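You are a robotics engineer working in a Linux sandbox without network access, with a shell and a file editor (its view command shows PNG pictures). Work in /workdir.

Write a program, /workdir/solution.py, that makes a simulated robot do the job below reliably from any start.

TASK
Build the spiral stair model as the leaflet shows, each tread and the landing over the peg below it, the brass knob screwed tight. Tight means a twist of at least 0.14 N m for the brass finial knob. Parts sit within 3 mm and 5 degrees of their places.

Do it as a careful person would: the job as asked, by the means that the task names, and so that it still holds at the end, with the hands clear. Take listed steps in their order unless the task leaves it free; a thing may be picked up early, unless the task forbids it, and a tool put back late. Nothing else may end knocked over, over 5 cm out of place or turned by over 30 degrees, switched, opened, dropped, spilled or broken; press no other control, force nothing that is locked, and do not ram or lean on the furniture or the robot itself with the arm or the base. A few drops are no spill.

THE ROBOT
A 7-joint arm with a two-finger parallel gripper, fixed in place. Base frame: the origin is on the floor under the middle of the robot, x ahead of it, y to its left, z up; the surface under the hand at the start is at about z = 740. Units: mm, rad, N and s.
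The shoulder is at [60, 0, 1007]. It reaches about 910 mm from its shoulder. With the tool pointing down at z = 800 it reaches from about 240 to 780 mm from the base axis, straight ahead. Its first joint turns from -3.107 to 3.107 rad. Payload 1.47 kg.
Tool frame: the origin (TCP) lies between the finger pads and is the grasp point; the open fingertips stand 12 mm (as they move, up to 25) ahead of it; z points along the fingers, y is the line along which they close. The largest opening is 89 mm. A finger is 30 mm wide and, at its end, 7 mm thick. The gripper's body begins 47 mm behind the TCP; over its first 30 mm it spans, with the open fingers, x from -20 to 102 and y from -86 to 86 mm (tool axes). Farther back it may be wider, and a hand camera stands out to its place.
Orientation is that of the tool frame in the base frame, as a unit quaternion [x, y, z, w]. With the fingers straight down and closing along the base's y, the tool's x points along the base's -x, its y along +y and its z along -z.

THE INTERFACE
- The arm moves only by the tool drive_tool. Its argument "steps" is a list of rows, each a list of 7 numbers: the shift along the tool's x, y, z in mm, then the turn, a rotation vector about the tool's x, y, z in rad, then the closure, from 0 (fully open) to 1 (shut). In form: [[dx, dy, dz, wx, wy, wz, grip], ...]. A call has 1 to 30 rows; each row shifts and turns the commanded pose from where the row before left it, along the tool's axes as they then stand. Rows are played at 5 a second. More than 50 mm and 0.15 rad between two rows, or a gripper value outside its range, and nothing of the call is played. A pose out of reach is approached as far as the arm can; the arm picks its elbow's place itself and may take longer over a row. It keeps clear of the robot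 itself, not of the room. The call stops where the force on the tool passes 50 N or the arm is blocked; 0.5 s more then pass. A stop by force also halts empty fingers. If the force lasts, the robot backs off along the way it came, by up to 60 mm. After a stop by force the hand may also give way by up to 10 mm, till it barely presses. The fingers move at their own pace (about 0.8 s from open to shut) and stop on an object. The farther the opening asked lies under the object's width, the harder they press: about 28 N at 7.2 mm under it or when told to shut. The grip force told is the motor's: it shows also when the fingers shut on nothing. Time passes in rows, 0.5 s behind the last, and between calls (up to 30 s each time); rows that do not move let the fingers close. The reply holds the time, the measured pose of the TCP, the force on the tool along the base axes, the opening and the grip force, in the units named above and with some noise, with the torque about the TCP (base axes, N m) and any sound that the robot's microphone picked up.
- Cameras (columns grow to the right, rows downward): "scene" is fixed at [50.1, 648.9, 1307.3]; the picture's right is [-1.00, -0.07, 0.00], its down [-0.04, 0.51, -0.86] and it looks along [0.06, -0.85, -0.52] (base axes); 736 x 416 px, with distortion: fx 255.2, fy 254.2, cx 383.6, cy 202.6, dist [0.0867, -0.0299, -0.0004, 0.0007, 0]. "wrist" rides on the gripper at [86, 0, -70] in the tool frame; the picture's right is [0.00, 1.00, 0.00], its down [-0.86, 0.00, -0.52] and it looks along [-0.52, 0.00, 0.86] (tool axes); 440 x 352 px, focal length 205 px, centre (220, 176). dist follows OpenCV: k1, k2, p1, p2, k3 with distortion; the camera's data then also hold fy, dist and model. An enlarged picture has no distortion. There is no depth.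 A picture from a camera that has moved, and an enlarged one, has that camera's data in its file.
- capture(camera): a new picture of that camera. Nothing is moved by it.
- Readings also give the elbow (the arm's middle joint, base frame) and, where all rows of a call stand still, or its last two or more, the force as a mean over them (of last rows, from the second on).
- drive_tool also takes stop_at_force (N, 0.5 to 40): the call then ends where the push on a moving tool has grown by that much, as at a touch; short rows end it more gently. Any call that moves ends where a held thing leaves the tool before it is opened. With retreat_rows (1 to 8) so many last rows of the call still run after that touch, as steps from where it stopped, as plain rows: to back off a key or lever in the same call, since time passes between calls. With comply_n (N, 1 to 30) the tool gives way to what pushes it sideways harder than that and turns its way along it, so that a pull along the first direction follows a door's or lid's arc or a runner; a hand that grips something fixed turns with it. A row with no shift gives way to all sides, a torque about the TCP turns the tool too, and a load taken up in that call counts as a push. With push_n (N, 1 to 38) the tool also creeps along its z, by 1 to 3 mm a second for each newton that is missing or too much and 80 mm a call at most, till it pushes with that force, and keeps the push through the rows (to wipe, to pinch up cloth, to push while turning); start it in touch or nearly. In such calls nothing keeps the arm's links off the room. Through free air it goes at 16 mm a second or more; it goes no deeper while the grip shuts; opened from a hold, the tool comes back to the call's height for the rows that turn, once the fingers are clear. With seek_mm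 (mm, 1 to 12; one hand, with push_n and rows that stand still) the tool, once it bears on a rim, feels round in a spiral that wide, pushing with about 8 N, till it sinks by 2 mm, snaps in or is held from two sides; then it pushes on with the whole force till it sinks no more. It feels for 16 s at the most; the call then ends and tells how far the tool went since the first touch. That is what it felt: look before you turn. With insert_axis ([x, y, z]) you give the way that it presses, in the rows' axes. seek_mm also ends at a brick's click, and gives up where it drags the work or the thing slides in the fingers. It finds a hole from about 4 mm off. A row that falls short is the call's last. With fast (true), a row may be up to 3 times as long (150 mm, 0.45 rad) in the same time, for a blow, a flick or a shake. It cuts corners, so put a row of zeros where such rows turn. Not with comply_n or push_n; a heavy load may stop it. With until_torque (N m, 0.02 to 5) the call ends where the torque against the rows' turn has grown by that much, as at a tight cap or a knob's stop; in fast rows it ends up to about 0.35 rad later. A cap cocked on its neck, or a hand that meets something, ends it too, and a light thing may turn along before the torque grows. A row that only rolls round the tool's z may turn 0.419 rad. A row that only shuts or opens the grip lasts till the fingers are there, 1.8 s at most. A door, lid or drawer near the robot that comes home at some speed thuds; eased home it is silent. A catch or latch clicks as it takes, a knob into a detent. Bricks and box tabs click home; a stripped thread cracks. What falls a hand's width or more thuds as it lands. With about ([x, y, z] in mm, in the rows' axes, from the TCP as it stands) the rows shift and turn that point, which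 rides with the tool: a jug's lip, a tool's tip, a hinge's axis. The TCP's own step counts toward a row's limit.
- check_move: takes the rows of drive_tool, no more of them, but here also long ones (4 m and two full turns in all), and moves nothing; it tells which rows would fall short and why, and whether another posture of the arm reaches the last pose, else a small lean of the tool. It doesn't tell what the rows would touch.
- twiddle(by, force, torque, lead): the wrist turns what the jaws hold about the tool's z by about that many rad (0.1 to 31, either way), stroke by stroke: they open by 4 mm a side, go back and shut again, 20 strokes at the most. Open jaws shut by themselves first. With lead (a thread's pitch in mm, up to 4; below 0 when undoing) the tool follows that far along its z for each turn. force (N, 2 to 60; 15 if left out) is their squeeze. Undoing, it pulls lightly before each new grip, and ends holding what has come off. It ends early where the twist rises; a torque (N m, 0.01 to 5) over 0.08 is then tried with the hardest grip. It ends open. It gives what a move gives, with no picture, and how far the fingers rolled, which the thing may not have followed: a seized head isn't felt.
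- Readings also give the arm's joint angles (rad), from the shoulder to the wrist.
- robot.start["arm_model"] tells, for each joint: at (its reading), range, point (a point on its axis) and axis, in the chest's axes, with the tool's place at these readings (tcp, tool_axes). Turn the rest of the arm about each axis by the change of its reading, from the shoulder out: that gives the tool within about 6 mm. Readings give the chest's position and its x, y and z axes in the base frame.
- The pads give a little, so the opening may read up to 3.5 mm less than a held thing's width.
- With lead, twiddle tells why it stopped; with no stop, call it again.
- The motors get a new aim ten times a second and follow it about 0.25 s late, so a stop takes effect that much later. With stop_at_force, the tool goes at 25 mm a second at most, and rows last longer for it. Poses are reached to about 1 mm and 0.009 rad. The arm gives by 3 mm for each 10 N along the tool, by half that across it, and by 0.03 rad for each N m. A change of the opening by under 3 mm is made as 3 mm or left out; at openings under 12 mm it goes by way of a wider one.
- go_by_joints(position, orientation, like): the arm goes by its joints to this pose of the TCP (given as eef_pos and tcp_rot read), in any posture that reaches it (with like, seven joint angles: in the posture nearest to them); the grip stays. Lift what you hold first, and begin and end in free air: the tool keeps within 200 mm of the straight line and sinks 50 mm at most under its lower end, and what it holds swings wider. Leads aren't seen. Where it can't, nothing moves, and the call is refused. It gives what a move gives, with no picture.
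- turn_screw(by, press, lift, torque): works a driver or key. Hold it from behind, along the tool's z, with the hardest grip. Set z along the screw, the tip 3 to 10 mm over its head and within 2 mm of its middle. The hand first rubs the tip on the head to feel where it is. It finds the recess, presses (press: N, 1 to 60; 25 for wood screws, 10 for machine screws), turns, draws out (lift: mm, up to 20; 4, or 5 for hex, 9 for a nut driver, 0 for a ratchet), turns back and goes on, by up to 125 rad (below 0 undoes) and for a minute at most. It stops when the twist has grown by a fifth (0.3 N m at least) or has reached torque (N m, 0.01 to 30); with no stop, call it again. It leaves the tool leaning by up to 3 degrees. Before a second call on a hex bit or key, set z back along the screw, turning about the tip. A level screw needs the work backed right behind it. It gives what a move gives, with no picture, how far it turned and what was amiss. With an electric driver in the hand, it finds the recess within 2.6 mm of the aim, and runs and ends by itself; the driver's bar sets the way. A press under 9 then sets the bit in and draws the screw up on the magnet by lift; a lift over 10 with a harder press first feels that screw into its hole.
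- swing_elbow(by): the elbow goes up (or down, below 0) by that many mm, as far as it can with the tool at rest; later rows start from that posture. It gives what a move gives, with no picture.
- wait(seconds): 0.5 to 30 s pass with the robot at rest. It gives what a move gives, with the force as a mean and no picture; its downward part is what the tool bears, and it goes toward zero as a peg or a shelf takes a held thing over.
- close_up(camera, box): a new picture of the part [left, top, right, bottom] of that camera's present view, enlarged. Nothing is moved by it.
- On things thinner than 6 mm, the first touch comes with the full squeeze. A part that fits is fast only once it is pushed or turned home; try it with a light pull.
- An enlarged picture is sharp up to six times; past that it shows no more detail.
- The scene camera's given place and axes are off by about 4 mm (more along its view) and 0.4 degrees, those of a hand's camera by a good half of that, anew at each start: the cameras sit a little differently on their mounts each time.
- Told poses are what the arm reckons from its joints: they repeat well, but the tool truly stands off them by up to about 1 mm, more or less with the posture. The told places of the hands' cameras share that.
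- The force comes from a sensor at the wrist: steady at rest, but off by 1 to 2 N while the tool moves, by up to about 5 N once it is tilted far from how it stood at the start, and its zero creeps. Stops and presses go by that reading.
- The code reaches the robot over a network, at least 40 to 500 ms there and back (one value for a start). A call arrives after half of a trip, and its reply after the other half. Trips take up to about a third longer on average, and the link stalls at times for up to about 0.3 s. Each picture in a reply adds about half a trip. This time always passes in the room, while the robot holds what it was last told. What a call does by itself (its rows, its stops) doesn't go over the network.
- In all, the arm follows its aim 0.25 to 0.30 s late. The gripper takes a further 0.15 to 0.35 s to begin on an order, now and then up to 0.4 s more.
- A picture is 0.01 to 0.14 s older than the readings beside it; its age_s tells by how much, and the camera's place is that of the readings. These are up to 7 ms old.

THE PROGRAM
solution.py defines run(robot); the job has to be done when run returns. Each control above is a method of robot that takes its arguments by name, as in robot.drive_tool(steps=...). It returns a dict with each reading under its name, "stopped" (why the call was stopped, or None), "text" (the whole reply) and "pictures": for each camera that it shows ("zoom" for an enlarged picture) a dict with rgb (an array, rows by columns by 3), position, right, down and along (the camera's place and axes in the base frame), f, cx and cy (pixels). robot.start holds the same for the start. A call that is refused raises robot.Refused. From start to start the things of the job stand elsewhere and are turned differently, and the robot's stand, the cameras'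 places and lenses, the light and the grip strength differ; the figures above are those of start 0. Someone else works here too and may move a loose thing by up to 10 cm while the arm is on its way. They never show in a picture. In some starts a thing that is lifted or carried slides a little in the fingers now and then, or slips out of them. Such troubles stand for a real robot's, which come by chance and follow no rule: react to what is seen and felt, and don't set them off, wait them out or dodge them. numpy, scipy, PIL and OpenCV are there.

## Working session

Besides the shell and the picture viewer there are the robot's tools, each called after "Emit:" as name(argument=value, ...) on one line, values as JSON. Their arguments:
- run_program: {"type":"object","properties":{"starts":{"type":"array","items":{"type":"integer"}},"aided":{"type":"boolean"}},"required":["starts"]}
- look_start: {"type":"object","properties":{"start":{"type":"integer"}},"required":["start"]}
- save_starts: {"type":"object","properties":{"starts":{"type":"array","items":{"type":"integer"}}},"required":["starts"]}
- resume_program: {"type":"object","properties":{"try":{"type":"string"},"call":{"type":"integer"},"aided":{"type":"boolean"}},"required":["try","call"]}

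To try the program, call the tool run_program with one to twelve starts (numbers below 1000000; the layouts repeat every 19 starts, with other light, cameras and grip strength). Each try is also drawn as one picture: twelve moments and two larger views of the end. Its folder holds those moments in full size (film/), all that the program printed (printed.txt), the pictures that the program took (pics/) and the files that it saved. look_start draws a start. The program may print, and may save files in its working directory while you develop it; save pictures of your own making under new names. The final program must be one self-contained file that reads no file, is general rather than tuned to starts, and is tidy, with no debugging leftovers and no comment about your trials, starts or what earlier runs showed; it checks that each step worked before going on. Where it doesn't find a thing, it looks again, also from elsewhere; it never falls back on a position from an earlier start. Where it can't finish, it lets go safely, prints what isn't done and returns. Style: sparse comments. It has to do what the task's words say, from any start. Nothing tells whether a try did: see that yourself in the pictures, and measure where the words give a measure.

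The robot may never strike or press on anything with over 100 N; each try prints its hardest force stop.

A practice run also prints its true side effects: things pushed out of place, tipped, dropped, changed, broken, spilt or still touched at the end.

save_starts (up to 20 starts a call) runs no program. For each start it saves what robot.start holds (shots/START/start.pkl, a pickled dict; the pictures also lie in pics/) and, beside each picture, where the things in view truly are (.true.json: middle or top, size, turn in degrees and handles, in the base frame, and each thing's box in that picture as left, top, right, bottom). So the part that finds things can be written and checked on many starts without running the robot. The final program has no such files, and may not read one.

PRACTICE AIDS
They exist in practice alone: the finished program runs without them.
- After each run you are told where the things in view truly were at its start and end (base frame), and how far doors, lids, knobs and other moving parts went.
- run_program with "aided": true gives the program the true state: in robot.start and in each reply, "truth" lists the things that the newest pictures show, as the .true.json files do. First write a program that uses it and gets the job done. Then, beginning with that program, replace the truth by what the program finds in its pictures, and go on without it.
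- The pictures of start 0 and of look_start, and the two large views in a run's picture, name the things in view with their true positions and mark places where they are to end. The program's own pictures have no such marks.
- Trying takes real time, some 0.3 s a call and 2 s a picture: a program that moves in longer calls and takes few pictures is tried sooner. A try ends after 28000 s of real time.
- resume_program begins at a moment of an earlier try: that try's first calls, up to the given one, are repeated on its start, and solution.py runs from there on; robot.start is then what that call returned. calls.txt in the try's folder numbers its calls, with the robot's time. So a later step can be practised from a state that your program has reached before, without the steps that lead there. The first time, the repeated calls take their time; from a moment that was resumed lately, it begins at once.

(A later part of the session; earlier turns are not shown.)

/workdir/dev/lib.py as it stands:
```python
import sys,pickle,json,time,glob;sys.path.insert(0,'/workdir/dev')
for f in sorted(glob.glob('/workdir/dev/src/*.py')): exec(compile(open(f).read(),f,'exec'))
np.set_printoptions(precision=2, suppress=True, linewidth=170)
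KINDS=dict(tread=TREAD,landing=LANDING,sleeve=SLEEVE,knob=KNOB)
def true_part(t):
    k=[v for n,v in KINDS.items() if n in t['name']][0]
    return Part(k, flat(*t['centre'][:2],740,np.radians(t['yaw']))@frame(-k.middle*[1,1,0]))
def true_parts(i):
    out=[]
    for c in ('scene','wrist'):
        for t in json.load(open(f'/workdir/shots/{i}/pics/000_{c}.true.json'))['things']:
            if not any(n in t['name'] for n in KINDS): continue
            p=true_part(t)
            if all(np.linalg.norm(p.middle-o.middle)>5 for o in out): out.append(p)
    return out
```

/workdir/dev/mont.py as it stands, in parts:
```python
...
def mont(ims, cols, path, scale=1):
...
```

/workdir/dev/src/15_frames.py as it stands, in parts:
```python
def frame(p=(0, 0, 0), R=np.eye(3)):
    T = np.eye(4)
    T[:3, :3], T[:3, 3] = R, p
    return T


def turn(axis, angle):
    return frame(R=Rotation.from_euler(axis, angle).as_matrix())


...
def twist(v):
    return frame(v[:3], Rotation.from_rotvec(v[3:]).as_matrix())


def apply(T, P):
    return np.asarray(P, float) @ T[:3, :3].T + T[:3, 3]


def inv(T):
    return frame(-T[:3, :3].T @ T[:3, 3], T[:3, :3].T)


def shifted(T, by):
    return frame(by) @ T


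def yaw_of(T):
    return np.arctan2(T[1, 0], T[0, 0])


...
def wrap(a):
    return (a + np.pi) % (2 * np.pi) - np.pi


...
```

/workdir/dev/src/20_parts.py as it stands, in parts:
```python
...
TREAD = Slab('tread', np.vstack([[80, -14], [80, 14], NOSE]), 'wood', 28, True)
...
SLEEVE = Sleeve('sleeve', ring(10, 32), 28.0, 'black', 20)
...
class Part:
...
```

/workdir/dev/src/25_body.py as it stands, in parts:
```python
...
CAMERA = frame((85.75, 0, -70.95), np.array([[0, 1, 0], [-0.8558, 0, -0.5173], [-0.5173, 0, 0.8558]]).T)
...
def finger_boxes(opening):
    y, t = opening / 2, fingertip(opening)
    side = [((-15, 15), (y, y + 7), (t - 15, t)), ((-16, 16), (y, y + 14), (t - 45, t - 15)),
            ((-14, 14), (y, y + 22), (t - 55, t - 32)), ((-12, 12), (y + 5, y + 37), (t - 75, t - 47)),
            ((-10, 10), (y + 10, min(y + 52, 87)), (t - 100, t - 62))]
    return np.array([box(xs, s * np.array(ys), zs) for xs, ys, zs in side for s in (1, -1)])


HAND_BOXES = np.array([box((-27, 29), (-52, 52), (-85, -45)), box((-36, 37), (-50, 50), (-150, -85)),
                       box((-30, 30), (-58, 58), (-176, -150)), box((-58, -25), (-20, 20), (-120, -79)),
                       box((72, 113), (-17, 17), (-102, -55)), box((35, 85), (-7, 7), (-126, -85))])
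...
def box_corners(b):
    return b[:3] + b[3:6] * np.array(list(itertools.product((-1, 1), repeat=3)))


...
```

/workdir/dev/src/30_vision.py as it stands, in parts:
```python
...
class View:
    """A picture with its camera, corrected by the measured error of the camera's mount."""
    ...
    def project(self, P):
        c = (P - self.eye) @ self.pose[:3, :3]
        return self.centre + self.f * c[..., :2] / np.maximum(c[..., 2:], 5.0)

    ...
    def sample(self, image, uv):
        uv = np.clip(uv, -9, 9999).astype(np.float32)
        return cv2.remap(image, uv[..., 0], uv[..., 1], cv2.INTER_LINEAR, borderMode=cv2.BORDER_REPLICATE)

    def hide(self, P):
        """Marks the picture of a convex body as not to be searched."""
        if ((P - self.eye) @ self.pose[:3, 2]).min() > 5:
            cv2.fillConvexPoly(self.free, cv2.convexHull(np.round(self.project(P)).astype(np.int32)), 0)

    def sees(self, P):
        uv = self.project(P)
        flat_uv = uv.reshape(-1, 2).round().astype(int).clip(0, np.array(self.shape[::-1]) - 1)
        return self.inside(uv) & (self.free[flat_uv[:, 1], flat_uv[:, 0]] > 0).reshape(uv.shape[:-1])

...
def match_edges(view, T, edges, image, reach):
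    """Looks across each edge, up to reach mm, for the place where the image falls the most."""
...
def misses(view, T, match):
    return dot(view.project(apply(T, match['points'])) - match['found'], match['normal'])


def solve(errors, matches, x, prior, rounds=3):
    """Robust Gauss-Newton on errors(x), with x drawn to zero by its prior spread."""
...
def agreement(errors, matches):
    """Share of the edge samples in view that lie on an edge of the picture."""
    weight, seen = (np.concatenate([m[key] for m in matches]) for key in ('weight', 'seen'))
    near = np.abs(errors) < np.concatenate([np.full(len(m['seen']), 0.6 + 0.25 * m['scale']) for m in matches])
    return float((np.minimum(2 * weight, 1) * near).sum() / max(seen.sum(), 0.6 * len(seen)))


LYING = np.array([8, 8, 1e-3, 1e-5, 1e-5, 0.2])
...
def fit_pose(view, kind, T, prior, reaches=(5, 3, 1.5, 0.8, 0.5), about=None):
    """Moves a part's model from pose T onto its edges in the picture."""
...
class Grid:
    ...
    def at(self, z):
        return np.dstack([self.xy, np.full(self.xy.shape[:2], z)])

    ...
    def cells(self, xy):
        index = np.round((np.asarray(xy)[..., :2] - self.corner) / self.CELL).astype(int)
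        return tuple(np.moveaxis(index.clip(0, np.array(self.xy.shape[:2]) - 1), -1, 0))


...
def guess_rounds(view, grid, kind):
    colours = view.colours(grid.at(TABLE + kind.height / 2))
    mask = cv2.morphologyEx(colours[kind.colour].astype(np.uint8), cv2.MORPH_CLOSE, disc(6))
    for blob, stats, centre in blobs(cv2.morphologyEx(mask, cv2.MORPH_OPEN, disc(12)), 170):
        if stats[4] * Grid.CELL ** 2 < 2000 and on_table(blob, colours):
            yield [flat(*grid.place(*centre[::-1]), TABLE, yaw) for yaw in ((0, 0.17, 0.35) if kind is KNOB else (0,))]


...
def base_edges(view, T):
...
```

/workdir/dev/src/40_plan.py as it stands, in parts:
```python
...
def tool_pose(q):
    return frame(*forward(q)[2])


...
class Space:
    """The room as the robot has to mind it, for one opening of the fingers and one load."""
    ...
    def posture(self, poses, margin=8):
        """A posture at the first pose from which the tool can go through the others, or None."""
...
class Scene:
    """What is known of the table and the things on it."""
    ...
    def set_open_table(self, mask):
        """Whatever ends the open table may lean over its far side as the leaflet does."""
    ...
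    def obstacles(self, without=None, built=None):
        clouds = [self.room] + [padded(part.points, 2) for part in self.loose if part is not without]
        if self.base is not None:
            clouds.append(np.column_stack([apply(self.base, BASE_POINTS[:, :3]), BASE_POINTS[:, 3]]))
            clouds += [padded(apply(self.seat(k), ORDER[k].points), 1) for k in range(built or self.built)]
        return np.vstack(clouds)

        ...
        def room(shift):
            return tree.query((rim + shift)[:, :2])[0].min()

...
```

```bash
cd /workdir; cat >> dev/lib.py <<'E'
def saved(i):
    return pickle.load(open(sorted(glob.glob(f'/workdir/runs/01[123]_start{i}/out.pkl'))[-1],'rb'))
def saved_views(o):
    out=[]
    for pic,w in o['pics']:
        v=View(pic,o['mount'],o['tint'])
        for b in (*finger_boxes(w), HAND_BOXES[0] - [0, 0, 3, 0, 0, 2, 0]): v.hide(apply(v.tool, box_corners(b + [0, 0, 0, 1, 1, 1, 0])))
        out.append(v)
    return out
def saved_scene(i):
    o=saved(i); S=Scene(np.array(o['camera'])); S.base=o['base']; S.set_open_table(o['margin']>0); S.loose=true_parts(i); return S
E
cat > dev/t_sur.py <<'E'
from lib import *
from mont import mont
ims=[]
for i in range(19):
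    o=saved(i); tp=true_parts(i); e=[]
    for n,T in o['loose']:
        p=Part(KINDS[n],T); t=min(tp,key=lambda t:np.linalg.norm(t.middle-p.middle))
        e.append((np.linalg.norm(t.middle-p.middle),0 if p.kind.round else abs(np.degrees(wrap(yaw_of(p.pose)-yaw_of(t.pose))))))
    print(i,np.max(e,0),np.mean(e,0))
    S=saved_scene(i)
    v=saved_views(o)[:4]
    im=np.zeros((*S.grid.xy.shape[:2],3),np.uint8)
    for vv,(pic,w) in zip(v,o['pics']):
        P=S.grid.at(740); m=vv.sees(P); im[m]=vv.sample(pic['rgb'],vv.project(P))[m]
    im[(S.margin>0)&(S.margin<5)]=(255,0,0)
    r=S.room[(S.room[:,2]<800)]; c=S.grid.cells(r); im[c]=(0,255,0)
    ims.append(im[::-1,::-1])
mont(ims[:12],4,'/workdir/pics/m.png',0.6)
o=saved(18); mont([p for p,w in o['pics'][:4]],2,'/workdir/pics/m2.png')
S=saved_scene(18)
for v in saved_views(o)[:4]:
    for g in guess_rounds(v,S.grid,SLEEVE): T,q=fit_pose(v,SLEEVE,g[0],LYING); print(g[0][:2,3],T[:2,3],q)
E
cd dev; python t_sur.py
```

```text
0 [1.48 0.68] [1.03 0.29]
1 [2.14 0.69] [1.31 0.24]
2 [6.35 0.93] [4.63 0.37]
3 [4.91 0.62] [3.12 0.31]
4 [3.77 0.65] [2.16 0.26]
5 [1.88 0.8 ] [1.   0.31]
6 [2.39 0.68] [1.06 0.24]
7 [2.8  0.72] [1.24 0.32]
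8 [2.23 0.65] [0.75 0.24]
9 [2.46 0.5 ] [1.42 0.23]
10 [1.97 0.45] [0.73 0.21]
11 [1.31 0.49] [0.86 0.23]
12 [1.61 0.56] [1.19 0.15]
13 [1.88 0.81] [1.04 0.31]
14 [1.24 0.91] [0.66 0.39]
15 [5.74 0.95] [1.14 0.23]
16 [1.51 0.88] [0.9  0.32]
17 [2.57 0.8 ] [1.51 0.3 ]
18 [1.92 0.49] [1.09 0.16]
```

View /workdir/pics/m.png

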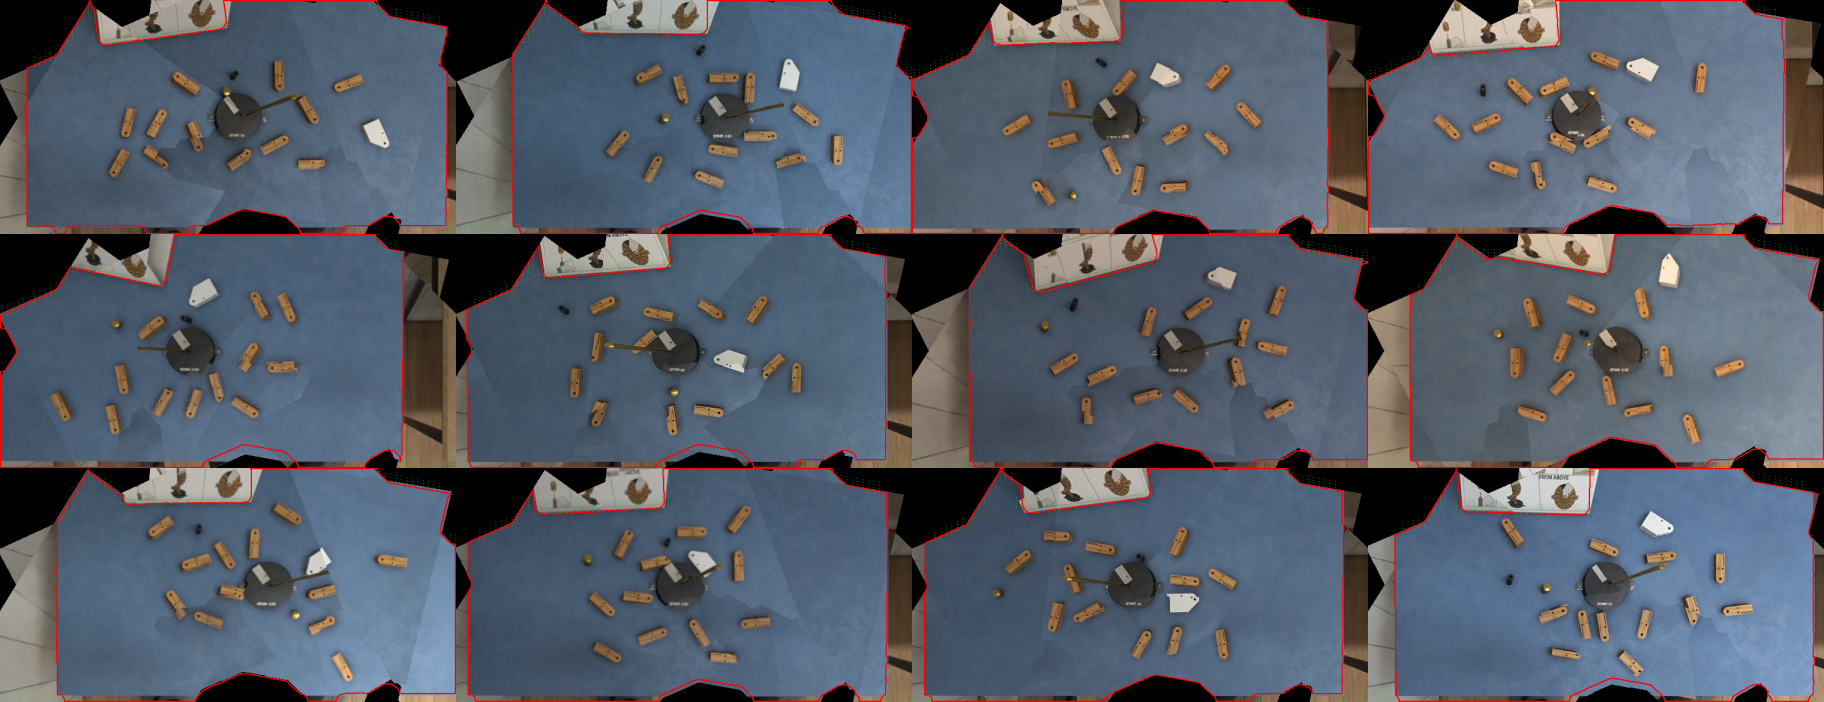

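View /workdir/pics/m2.png

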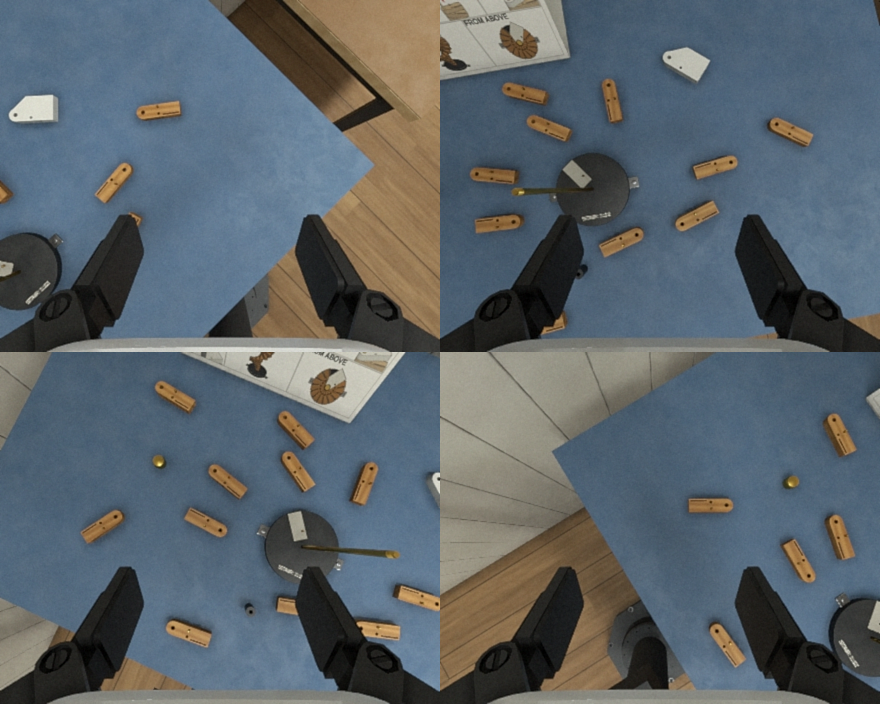

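```bash
cd /workdir/dev; cat > t_x.py <<'E'
from lib import *
for i in range(19):
    o=saved(i); p=o['pics'][0][0]; z=o['pics'][4][0]
    print(i,{k:(v if np.size(v)<3 or k=='dist' else '') for k,v in p.items() if k not in('rgb','position','right','down','along')},p['rgb'].shape,[round(q['age_s'],2) for q,w in o['pics'][:4] if 'age_s' in q], z['f'],z['cx'],z['cy'])
for i in (2,3,4):
    o=saved(i); tp=true_parts(i); S=saved_scene(i)
    for v in saved_views(o)[:4]:
        E=[]
        for t in tp:
            if t.kind is TREAD and v.sees(t.points).all():
                T,q=fit_pose(v,TREAD,t.pose,LYING); m=Part(TREAD,T).middle
                E.append([*v.project(t.middle),*(v.project(m)-v.project(t.middle)),*(m-t.middle)[:2]])
        print(i,np.round(E,1).tolist()[:5])
E
python t_x.py
```

```text
0 {'f': 205.0, 'cx': 220.0, 'cy': 176.0, 'age_s': 0.025} (352, 440, 3) [0.03, 0.04, 0.03, 0.03] 1024.9 220.5 -70.5
1 {'f': 205.0, 'cx': 220.0, 'cy': 176.0, 'age_s': 0.036} (352, 440, 3) [0.04, 0.04, 0.04, 0.04] 1024.9 210.5 -75.0
2 {'f': 205.0, 'cx': 220.0, 'cy': 176.0, 'age_s': 0.033} (352, 440, 3) [0.03, 0.04, 0.04, 0.03] 1024.9 217.0 -78.0
3 {'f': 205.0, 'cx': 220.0, 'cy': 176.0, 'age_s': 0.034} (352, 440, 3) [0.03, 0.04, 0.04, 0.05] 1024.9 217.5 -75.5
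4 {'f': 205.0, 'cx': 220.0, 'cy': 176.0, 'age_s': 0.033} (352, 440, 3) [0.03, 0.04, 0.02, 0.03] 1024.9 218.5 -74.5
5 {'f': 205.0, 'cx': 220.0, 'cy': 176.0, 'age_s': 0.021} (352, 440, 3) [0.02, 0.03, 0.02, 0.04] 1024.9 217.0 -75.5
6 {'f': 205.0, 'cx': 220.0, 'cy': 176.0, 'age_s': 0.056} (352, 440, 3) [0.06, 0.03, 0.03, 0.06] 1024.9 217.5 -76.5
7 {'f': 205.0, 'cx': 220.0, 'cy': 176.0, 'age_s': 0.021} (352, 440, 3) [0.02, 0.04, 0.02, 0.05] 1024.9 225.0 -72.5
8 {'f': 205.0, 'cx': 220.0, 'cy': 176.0, 'age_s': 0.021} (352, 440, 3) [0.02, 0.05, 0.03, 0.03] 1024.9 218.5 -76.0
9 {'f': 205.0, 'cx': 220.0, 'cy': 176.0, 'age_s': 0.05} (352, 440, 3) [0.05, 0.03, 0.03, 0.04] 1024.9 224.0 -74.0
10 {'f': 205.0, 'cx': 220.0, 'cy': 176.0, 'age_s': 0.042} (352, 440, 3) [0.04, 0.03, 0.03, 0.04] 1024.9 221.5 -76.5
11 {'f': 205.0, 'cx': 220.0, 'cy': 176.0, 'age_s': 0.025} (352, 440, 3) [0.03, 0.05, 0.02, 0.03] 1024.9 222.5 -73.0
12 {'f': 205.0, 'cx': 220.0, 'cy': 176.0, 'age_s': 0.118} (352, 440, 3) [0.12, 0.13, 0.12, 0.1] 1024.9 222.0 -72.0
13 {'f': 205.0, 'cx': 220.0, 'cy': 176.0, 'age_s': 0.023} (352, 440, 3) [0.02, 0.02, 0.02, 0.03] 1024.9 215.5 -77.0
14 {'f': 205.0, 'cx': 220.0, 'cy': 176.0, 'age_s': 0.057} (352, 440, 3) [0.06, 0.03, 0.04, 0.03] 1024.9 219.5 -71.5
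15 {'f': 205.0, 'cx': 220.0, 'cy': 176.0, 'age_s': 0.036} (352, 440, 3) [0.04, 0.02, 0.05, 0.03] 1024.9 217.0 -76.0
16 {'f': 205.0, 'cx': 220.0, 'cy': 176.0, 'age_s': 0.023} (352, 440, 3) [0.02, 0.03, 0.04, 0.04] 1024.9 221.0 -75.0
17 {'f': 205.0, 'cx': 220.0, 'cy': 176.0, 'age_s': 0.024} (352, 440, 3) [0.02, 0.04, 0.05, 0.03] 1024.9 222.5 -74.5
18 {'f': 205.0, 'cx': 220.0, 'cy': 176.0, 'age_s': 0.079} (352, 440, 3) [0.08, 0.08, 0.09, 0.09] 1024.9 220.5 -76.5
2 [[240.8, 199.6, -0.1, 1.1, -1.5, -1.9], [327.6, 187.1, 0.2, 0.4, -0.1, -0.9], [390.3, 158.2, 0.8, -0.3, 1.7, -0.4], [305.5, 114.1, -0.6, 0.5, -1.7, -0.3]]
2 [[252.0, 271.4, 0.8, 2.0, -3.2, -3.2], [173.3, 169.4, -0.6, 1.7, -3.8, -0.4], [290.8, 129.6, -0.3, 0.9, -2.1, -0.2], [210.3, 110.8, -0.6, 1.3, -3.2, -0.0], [223.7, 227.8, -0.0, 1.5, -3.0, -1.2]]
2 [[211.8, 283.1, 0.6, 2.4, -5.2, -0.4], [267.5, 206.7, 0.4, 1.1, -2.5, -0.5], [31.4, 241.6, 0.2, 3.0, -6.3, 0.4], [202.6, 202.2, 0.0, 1.9, -3.9, 0.7], [110.9, 140.7, 0.1, 2.4, -5.3, 0.6]]
2 [[136.8, 154.6, 0.4, 1.8, -3.5, 2.0], [65.6, 143.4, 0.8, 2.7, -5.6, 2.7]]
3 [[93.6, 124.9, -1.3, -1.0, 3.7, 0.5]]
3 [[161.8, 293.0, 0.1, -0.9, 1.8, -0.5], [205.6, 195.3, -0.1, -1.1, 2.4, -0.2], [137.4, 107.2, -1.2, -1.2, 3.1, 2.2], [65.6, 161.1, -0.8, -0.3, 1.0, 1.5], [283.8, 108.3, -0.3, -1.9, 4.5, -0.1]]
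3 [[168.0, 232.0, 0.3, -0.6, 1.4, -0.0], [252.3, 286.0, 0.5, -1.0, 2.2, -0.1], [194.4, 106.8, -0.7, -1.0, 1.5, 2.3], [222.4, 201.4, 0.0, -0.9, 1.8, 0.8], [75.4, 111.9, -0.7, -0.3, -0.1, 1.8]]
3 [[268.5, 188.6, 0.1, -0.7, 1.0, 1.1], [378.0, 149.1, 0.7, -1.3, 2.9, 1.7], [276.1, 88.6, 0.0, -1.1, 1.4, 2.2], [312.6, 133.3, 0.5, -1.5, 2.7, 2.2], [410.4, 189.6, 1.1, -1.1, 3.4, 0.8]]
4 [[209.4, 100.5, 0.5, -0.0, 1.0, -0.5], [235.0, 174.9, 0.5, 0.3, 0.5, -1.0], [293.0, 154.9, 0.6, 0.3, 0.8, -1.2], [385.5, 152.6, 0.7, 0.6, 0.5, -1.9]]
4 [[24.6, 162.7, 0.6, -0.6, 1.7, -0.6], [362.6, 144.1, 1.1, 0.4, 0.1, -2.4], [86.5, 211.6, 0.7, -0.5, 1.5, -0.9], [401.1, 168.2, 1.3, 0.4, 0.3, -2.9], [125.1, 162.2, 0.6, -0.6, 1.7, -0.6]]
4 [[176.3, 115.4, 1.1, -0.5, 0.6, -2.4], [220.2, 114.4, 1.2, -0.6, 0.9, -2.9], [225.6, 200.8, 0.9, -0.3, 0.3, -2.0], [175.6, 194.5, 0.8, -0.7, 1.1, -1.9], [181.4, 272.7, 0.6, -0.6, 1.0, -1.5]]
4 [[41.8, 168.1, 0.8, -1.4, 1.1, -3.2]]
```

```bash
cd /workdir/dev; head -20 ../runs/012_start2/calls.txt | cut -c1-250; cat > t_c4.py <<'E'
from lib import *
from mont import mont
def tilted(T, t):
    a=np.arctan2(T[1,3],T[0,3]-60)
    w=apply(turn('z',a),[t[0],t[1],0])
    return frame(T[:3,3])@twist([0,0,0,*w])@frame(R=T[:3,:3])
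def setm(v,x):
    v.pose=tilted(v.tool,x[6:8])@CAMERA@twist(x[:6]); v.eye=v.pose[:3,3]
def fit(views, base, ts, zs, reaches=(5,3,2,1.2,0.7)):
    def pose(x): return shifted(base, x[8:11]) @ turn('z', x[11])
    def errors(x):
        for v in views: setm(v,x)
        now = pose(x)
        return np.concatenate([misses(m['view'], now, m) + x[12 + m['set']] for m in matches])
    x = np.zeros(15)
    prior = np.array([3,3,4,.005,.005,.005, ts,ts, 10, 10, zs, 0.1, 0.3, 0.3, 1.0])
    for v in views: setm(v,x)
    for reach in reaches:
        matches = [dict(match_edges(view, pose(x), edges, image, reach), view=view, set=k) for view in views for k, (edges, image) in enumerate(base_edges(view, pose(x)))]
        for m in matches: m['spread'] = np.maximum(m['spread'], 0.3 * m['scale'])
        x = solve(errors, matches, x, prior)
    e=errors(x); w=np.concatenate([m['weight'] for m in matches]); sc=np.concatenate([np.full(len(m['seen']),m['scale']) for m in matches])
    return pose(x),x,agreement(e,matches),np.median(np.abs(e/sc)[w>0.5])
if __name__=='__main__':
  for i in map(int,sys.argv[1:]):
    o=saved(i); V=saved_views(o); B=o['base'].copy(); B[2,3]=754; tp=true_parts(i)
    for ts,zs in ((1e-6,.3),(0.006,.3),(0.006,3)):
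        P,x,q,r=fit(V[4:],B,ts,zs)
        E=[]
        for v in V[:4]:
            setm(v,x)
            E+=[(Part(TREAD,fit_pose(v,TREAD,t.pose,LYING)[0]).middle-t.middle)[:2] for t in tp if t.kind is TREAD and v.sees(t.points).all()]
        print(i,P[:3,3],np.degrees(yaw_of(P)).round(2),x[:3],x[3:6]*1000,x[6:8]*1000,x[12:],round(q,2),round(r,3),'survey',np.mean(E,0),np.std(E,0))
E
python t_c4.py 2 3 4 0 17
```

```text
1 3.7 s go_by_joints
2 3.9 s capture
3 6.5 s go_by_joints
4 6.7 s capture
5 8.6 s go_by_joints
6 8.8 s capture
7 10.8 s go_by_joints
8 11.0 s capture
9 17.0 s go_by_joints
10 17.3 s close_up
11 17.7 s close_up
12 19.5 s go_by_joints
13 19.8 s close_up
14 20.2 s close_up
15 22.5 s go_by_joints
16 22.8 s close_up
17 23.2 s close_up
18 25.1 s go_by_joints
19 25.4 s close_up
20 25.8 s close_up
2 [603.7  150.12 754.55] 36.12 [-2.51 -1.74 -2.84] [-6.3   3.73 -1.12] [ 0. -0.] [ 0.53 -0.51 -1.2 ] 0.6 0.256 survey [-3.18 -0.21] [2.   1.26]
2 [604.36 150.74 754.58] 36.26 [-2.8  -1.36 -2.09] [-5.34  5.01 -2.12] [ 2.31 -5.32] [ 0.45 -0.06 -1.28] 0.73 0.173 survey [-1.65  0.58] [1.72 0.97]
2 [604.34 150.74 755.27] 36.26 [-2.8  -0.66 -2.01] [-4.07  5.05 -2.19] [ 2.24 -5.26] [ 0.47  0.19 -1.34] 0.73 0.192 survey [-1.77  0.51] [1.76 0.98]
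3 [605.95 150.76 755.08] 35.61 [ 0.7  -0.22 -3.17] [-2.12  6.93 -2.2 ] [0. 0.] [ 0.21 -0.27 -1.32] 0.58 0.219 survey [2.17 1.14] [1.13 0.87]
3 [605.2  150.96 754.96] 36.21 [ 0.56 -0.59 -3.52] [-3.    7.27 -2.61] [2.03 5.26] [ 0.38  0.37 -1.25] 0.68 0.128 survey [0.2  1.19] [1.22 1.  ]
3 [605.22 150.95 755.67] 36.18 [ 0.62  0.22 -3.19] [-1.49  7.07 -2.13] [1.95 5.15] [ 0.35  0.66 -1.33] 0.69 0.128 survey [0.12 1.13] [1.14 0.94]
4 [605.46 198.73 754.58] 35.51 [ 0.79 -3.02  1.47] [-0.76 -3.14  2.62] [0. 0.] [ 0.39  0.41 -1.51] 0.77 0.151 survey [ 0.89 -1.45] [0.46 0.91]
4 [605.06 199.09 754.36] 35.82 [ 0.75 -3.55  1.24] [-1.93 -2.99  1.7 ] [2.14 1.54] [ 0.44  0.33 -1.51] 0.8 0.101 survey [ 0.12 -0.85] [0.52 0.69]
4 [605.07 199.07 754.7 ] 35.81 [ 0.75 -3.12  1.35] [-1.08 -3.01  1.8 ] [2.1  1.47] [ 0.43  0.48 -1.55] 0.81 0.108 survey [ 0.11 -0.87] [0.52 0.68]
0 [605.79  49.91 754.41] 35.95 [0.23 1.51 0.56] [-1.71 -0.58  0.44] [-0.  0.] [ 0.29  0.54 -1.47] 0.78 0.149 survey [0.9  0.11] [0.3  0.41]
0 [605.56  49.79 754.33] 35.96 [0.24 1.34 0.45] [-2.09 -0.64  0.46] [-0.61  1.41] [ 0.38  0.42 -1.43] 0.78 0.131 survey [ 0.54 -0.17] [0.28 0.33]
0 [605.57  49.79 754.56] 35.96 [0.22 1.6  0.54] [-1.56 -0.58  0.44] [-0.62  1.41] [ 0.38  0.52 -1.46] 0.78 0.138 survey [ 0.5 -0.2] [0.29 0.31]
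17 [604.56 149.49 754.47] 35.87 [-0.12 -0.98  2.15] [-4.07 -4.05 -1.3 ] [-0. -0.] [ 0.44  0.31 -1.54] 0.75 0.127 survey [-0.69 -0.47] [0.8  0.49]
17 [604.76 149.4  754.56] 35.77 [-0.06 -0.88  2.25] [-3.9  -4.22 -1.08] [-0.57 -1.04] [ 0.39  0.41 -1.56] 0.77 0.12 survey [-0.36 -0.61] [0.76 0.46]
17 [604.77 149.38 754.92] 35.77 [-0.04 -0.53  2.38] [-3.27 -4.3  -0.92] [-0.58 -1.07] [ 0.37  0.57 -1.6 ] 0.77 0.121 survey [-0.42 -0.63] [0.79 0.46]
```

```bash
cd /workdir/dev; cat > t_c5.py <<'E'
from lib import *
def setm(v,x):
    v.pose=tool_pose(v.q+x[6:13])@inv(tool_pose(v.q))@v.tool@CAMERA@twist(x[:6]); v.eye=v.pose[:3,3]
def fit(views, base, ts, zs, reaches=(5,3,2,1.2,0.7)):
    def pose(x): return shifted(base, x[13:16]) @ turn('z', x[16])
    def errors(x):
        for v in views: setm(v,x)
        now = pose(x)
        return np.concatenate([misses(m['view'], now, m) + x[17 + m['set']] for m in matches])
    x = np.zeros(20)
    prior = np.array([3,3,4,.005,.005,.005, *[ts]*7, 10, 10, zs, 0.1, 0.3, 0.3, 1.0])
    for v in views: setm(v,x)
    for reach in reaches:
        matches = [dict(match_edges(view, pose(x), edges, image, reach), view=view, set=k) for view in views for k, (edges, image) in enumerate(base_edges(view, pose(x)))]
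        for m in matches: m['spread'] = np.maximum(m['spread'], 0.3 * m['scale'])
        x = solve(errors, matches, x, prior)
    e=errors(x); w=np.concatenate([m['weight'] for m in matches]); sc=np.concatenate([np.full(len(m['seen']),m['scale']) for m in matches])
    return pose(x),x,agreement(e,matches),np.median(np.abs(e/sc)[w>0.5])
for i in map(int,sys.argv[1:]):
    o=saved(i); V=saved_views(o); B=o['base'].copy(); B[2,3]=754; tp=true_parts(i); S=saved_scene(i)
    for v in V: v.q=Space(S.obstacles(),89).posture([v.tool],0)
    for ts,zs in ((0.003,.1),):
        P,x,q,r=fit(V[4:],B,ts,zs)
        E=[]
        for v in V[:4]:
            setm(v,x)
            E+=[(Part(TREAD,fit_pose(v,TREAD,t.pose,LYING)[0]).middle-t.middle)[:2] for t in tp if t.kind is TREAD and v.sees(t.points).all()]
        print(i,P[:3,3],np.degrees(yaw_of(P)).round(2),x[:3],x[3:6]*1000,x[6:13]*1000,round(q,2),round(r,3),'survey',np.mean(E,0),np.std(E,0))
    # per-view free pose of the base from the mark alone, with nominal arm
    import t_c4
    P,x,q,r=t_c4.fit(V[4:],B,0.006,0.1)
    for a,b in zip(V[4::2],V[5::2]):
        ms=[dict(match_edges(v,P,e,im,2),view=v,set=k) for v in (a,b) for k,(e,im) in enumerate(base_edges(v,P))]
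        def err(y):
            T=P@frame((0,0,233))@twist([y[0],y[1],0,y[2],y[3],y[4]])@frame((0,0,-233))
            return np.concatenate([misses(m['view'],T,m)+x[12+m['set']] for m in ms])
        for m in ms: m['spread']=np.maximum(m['spread'],.3*m['scale'])
        y=solve(err,ms,np.zeros(5),np.array([2,2,.01,.01,.01]),5); R=P[:2,:2]
        print('    ',a.q,R@y[:2],R@y[2:4]*1000,round(y[4]*1000,1))
E
python t_c5.py 2 3 4
```

```text
2 [605.34 148.63 754.03] 35.75 [-2.39 -1.26 -0.33] [-3.56  3.34  1.72] [ 0.12 -2.4  -6.27  3.12  4.38 -5.68 -0.29] 0.78 0.142 survey [-0.46 -0.89] [0.66 0.67]
     [ 0.06 -0.02  0.12  1.87  0.08  1.17  2.6 ] [-0.33 -0.02] [-1.31 -1.  ] 3.0
     [ 0.4   0.46  0.02  1.22 -0.39  1.68  2.07] [ 0.08 -0.26] [ 2.14 -0.55] -0.1
     [0.09 0.53 0.04 1.08 0.1  1.61 1.  ] [-0.82 -0.13] [-1.43 -3.15] 3.3
     [ 0.26  0.3   0.02  1.43 -0.    1.41  0.27] [0.05 0.01] [ 0.12 -0.21] 2.6
     [ 0.38  0.71  0.    0.78 -0.09  1.76 -0.68] [ 0.1  -0.65] [2.89 0.16] -3.1
     [ 0.1   0.29  0.03  1.49  0.43  1.4  -1.7 ] [-0.39  0.81] [-1.09 -0.86] 0.1
     [ 0.38  0.11  0.05  1.69 -0.13  1.28 -1.98] [ 0.4  -0.03] [-0.54  0.08] -1.9
3 [604.73 151.08 754.  ] 36.14 [ 0.87  0.2  -4.12] [-2.38  5.78 -1.2 ] [-0.06  1.68 -0.07  3.18  1.74 -0.21 -1.4 ] 0.69 0.117 survey [-0.92  0.78] [0.97 0.98]
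     [-0.72 -0.01  0.9   1.85  0.08  1.17  2.6 ] [0.33 0.46] [-2.21  1.45] 0.2
     [ 0.39  0.47  0.03  1.2  -0.4   1.68  2.07] [ 0.12 -0.54] [ 2.62 -0.35] 1.7
     [0.09 0.54 0.05 1.06 0.1  1.61 1.  ] [-0.46  0.08] [-0.5 -2. ] 1.0
     [ 0.27  0.31  0.01  1.42 -0.01  1.4   0.27] [ 0.2  -0.13] [ 1.73 -1.74] 2.3
     [ 0.38  0.75  0.01  0.72 -0.1   1.78 -0.68] [-0.44 -0.5 ] [ 1.42 -2.15] 0.4
     [ 0.1   0.31  0.03  1.47  0.43  1.4  -1.7 ] [-0.05  0.23] [ 0.1  -0.64] -0.1
     [ 0.39  0.13  0.05  1.67 -0.14  1.28 -1.98] [ 0.55 -0.52] [1.82 2.3 ] -1.0
4 [604.61 201.04 754.02] 35.9 [ 0.8  -3.3   1.01] [-1.84 -3.01  2.39] [-0.14  2.43  3.62 -1.32  0.96  0.54  1.37] 0.8 0.094 survey [-0.23  0.2 ] [0.82 0.57]
     [0.18 0.02 0.1  1.82 0.06 1.17 2.7 ] [-0.09 -0.11] [ 0.49 -0.28] 0.1
     [ 0.46  0.56  0.04  1.05 -0.39  1.77  2.12] [-0.09 -0.45] [ 2.18 -0.91] 0.5
     [0.16 0.56 0.05 1.03 0.1  1.61 1.07] [-0.25  0.45] [-2.19 -1.8 ] 2.2
     [ 0.35  0.36 -0.01  1.36 -0.    1.43  0.35] [-0.47 -0.07] [ 0.63 -1.98] -0.3
     [ 0.21  0.32 -0.    1.45  0.45  1.38 -1.63] [-0.08  0.39] [-1.2  -0.28] -1.7
     [ 0.48  0.18  0.03  1.6  -0.14  1.31 -1.9 ] [ 0.42 -0.36] [1.95 1.1 ] -2.6
```

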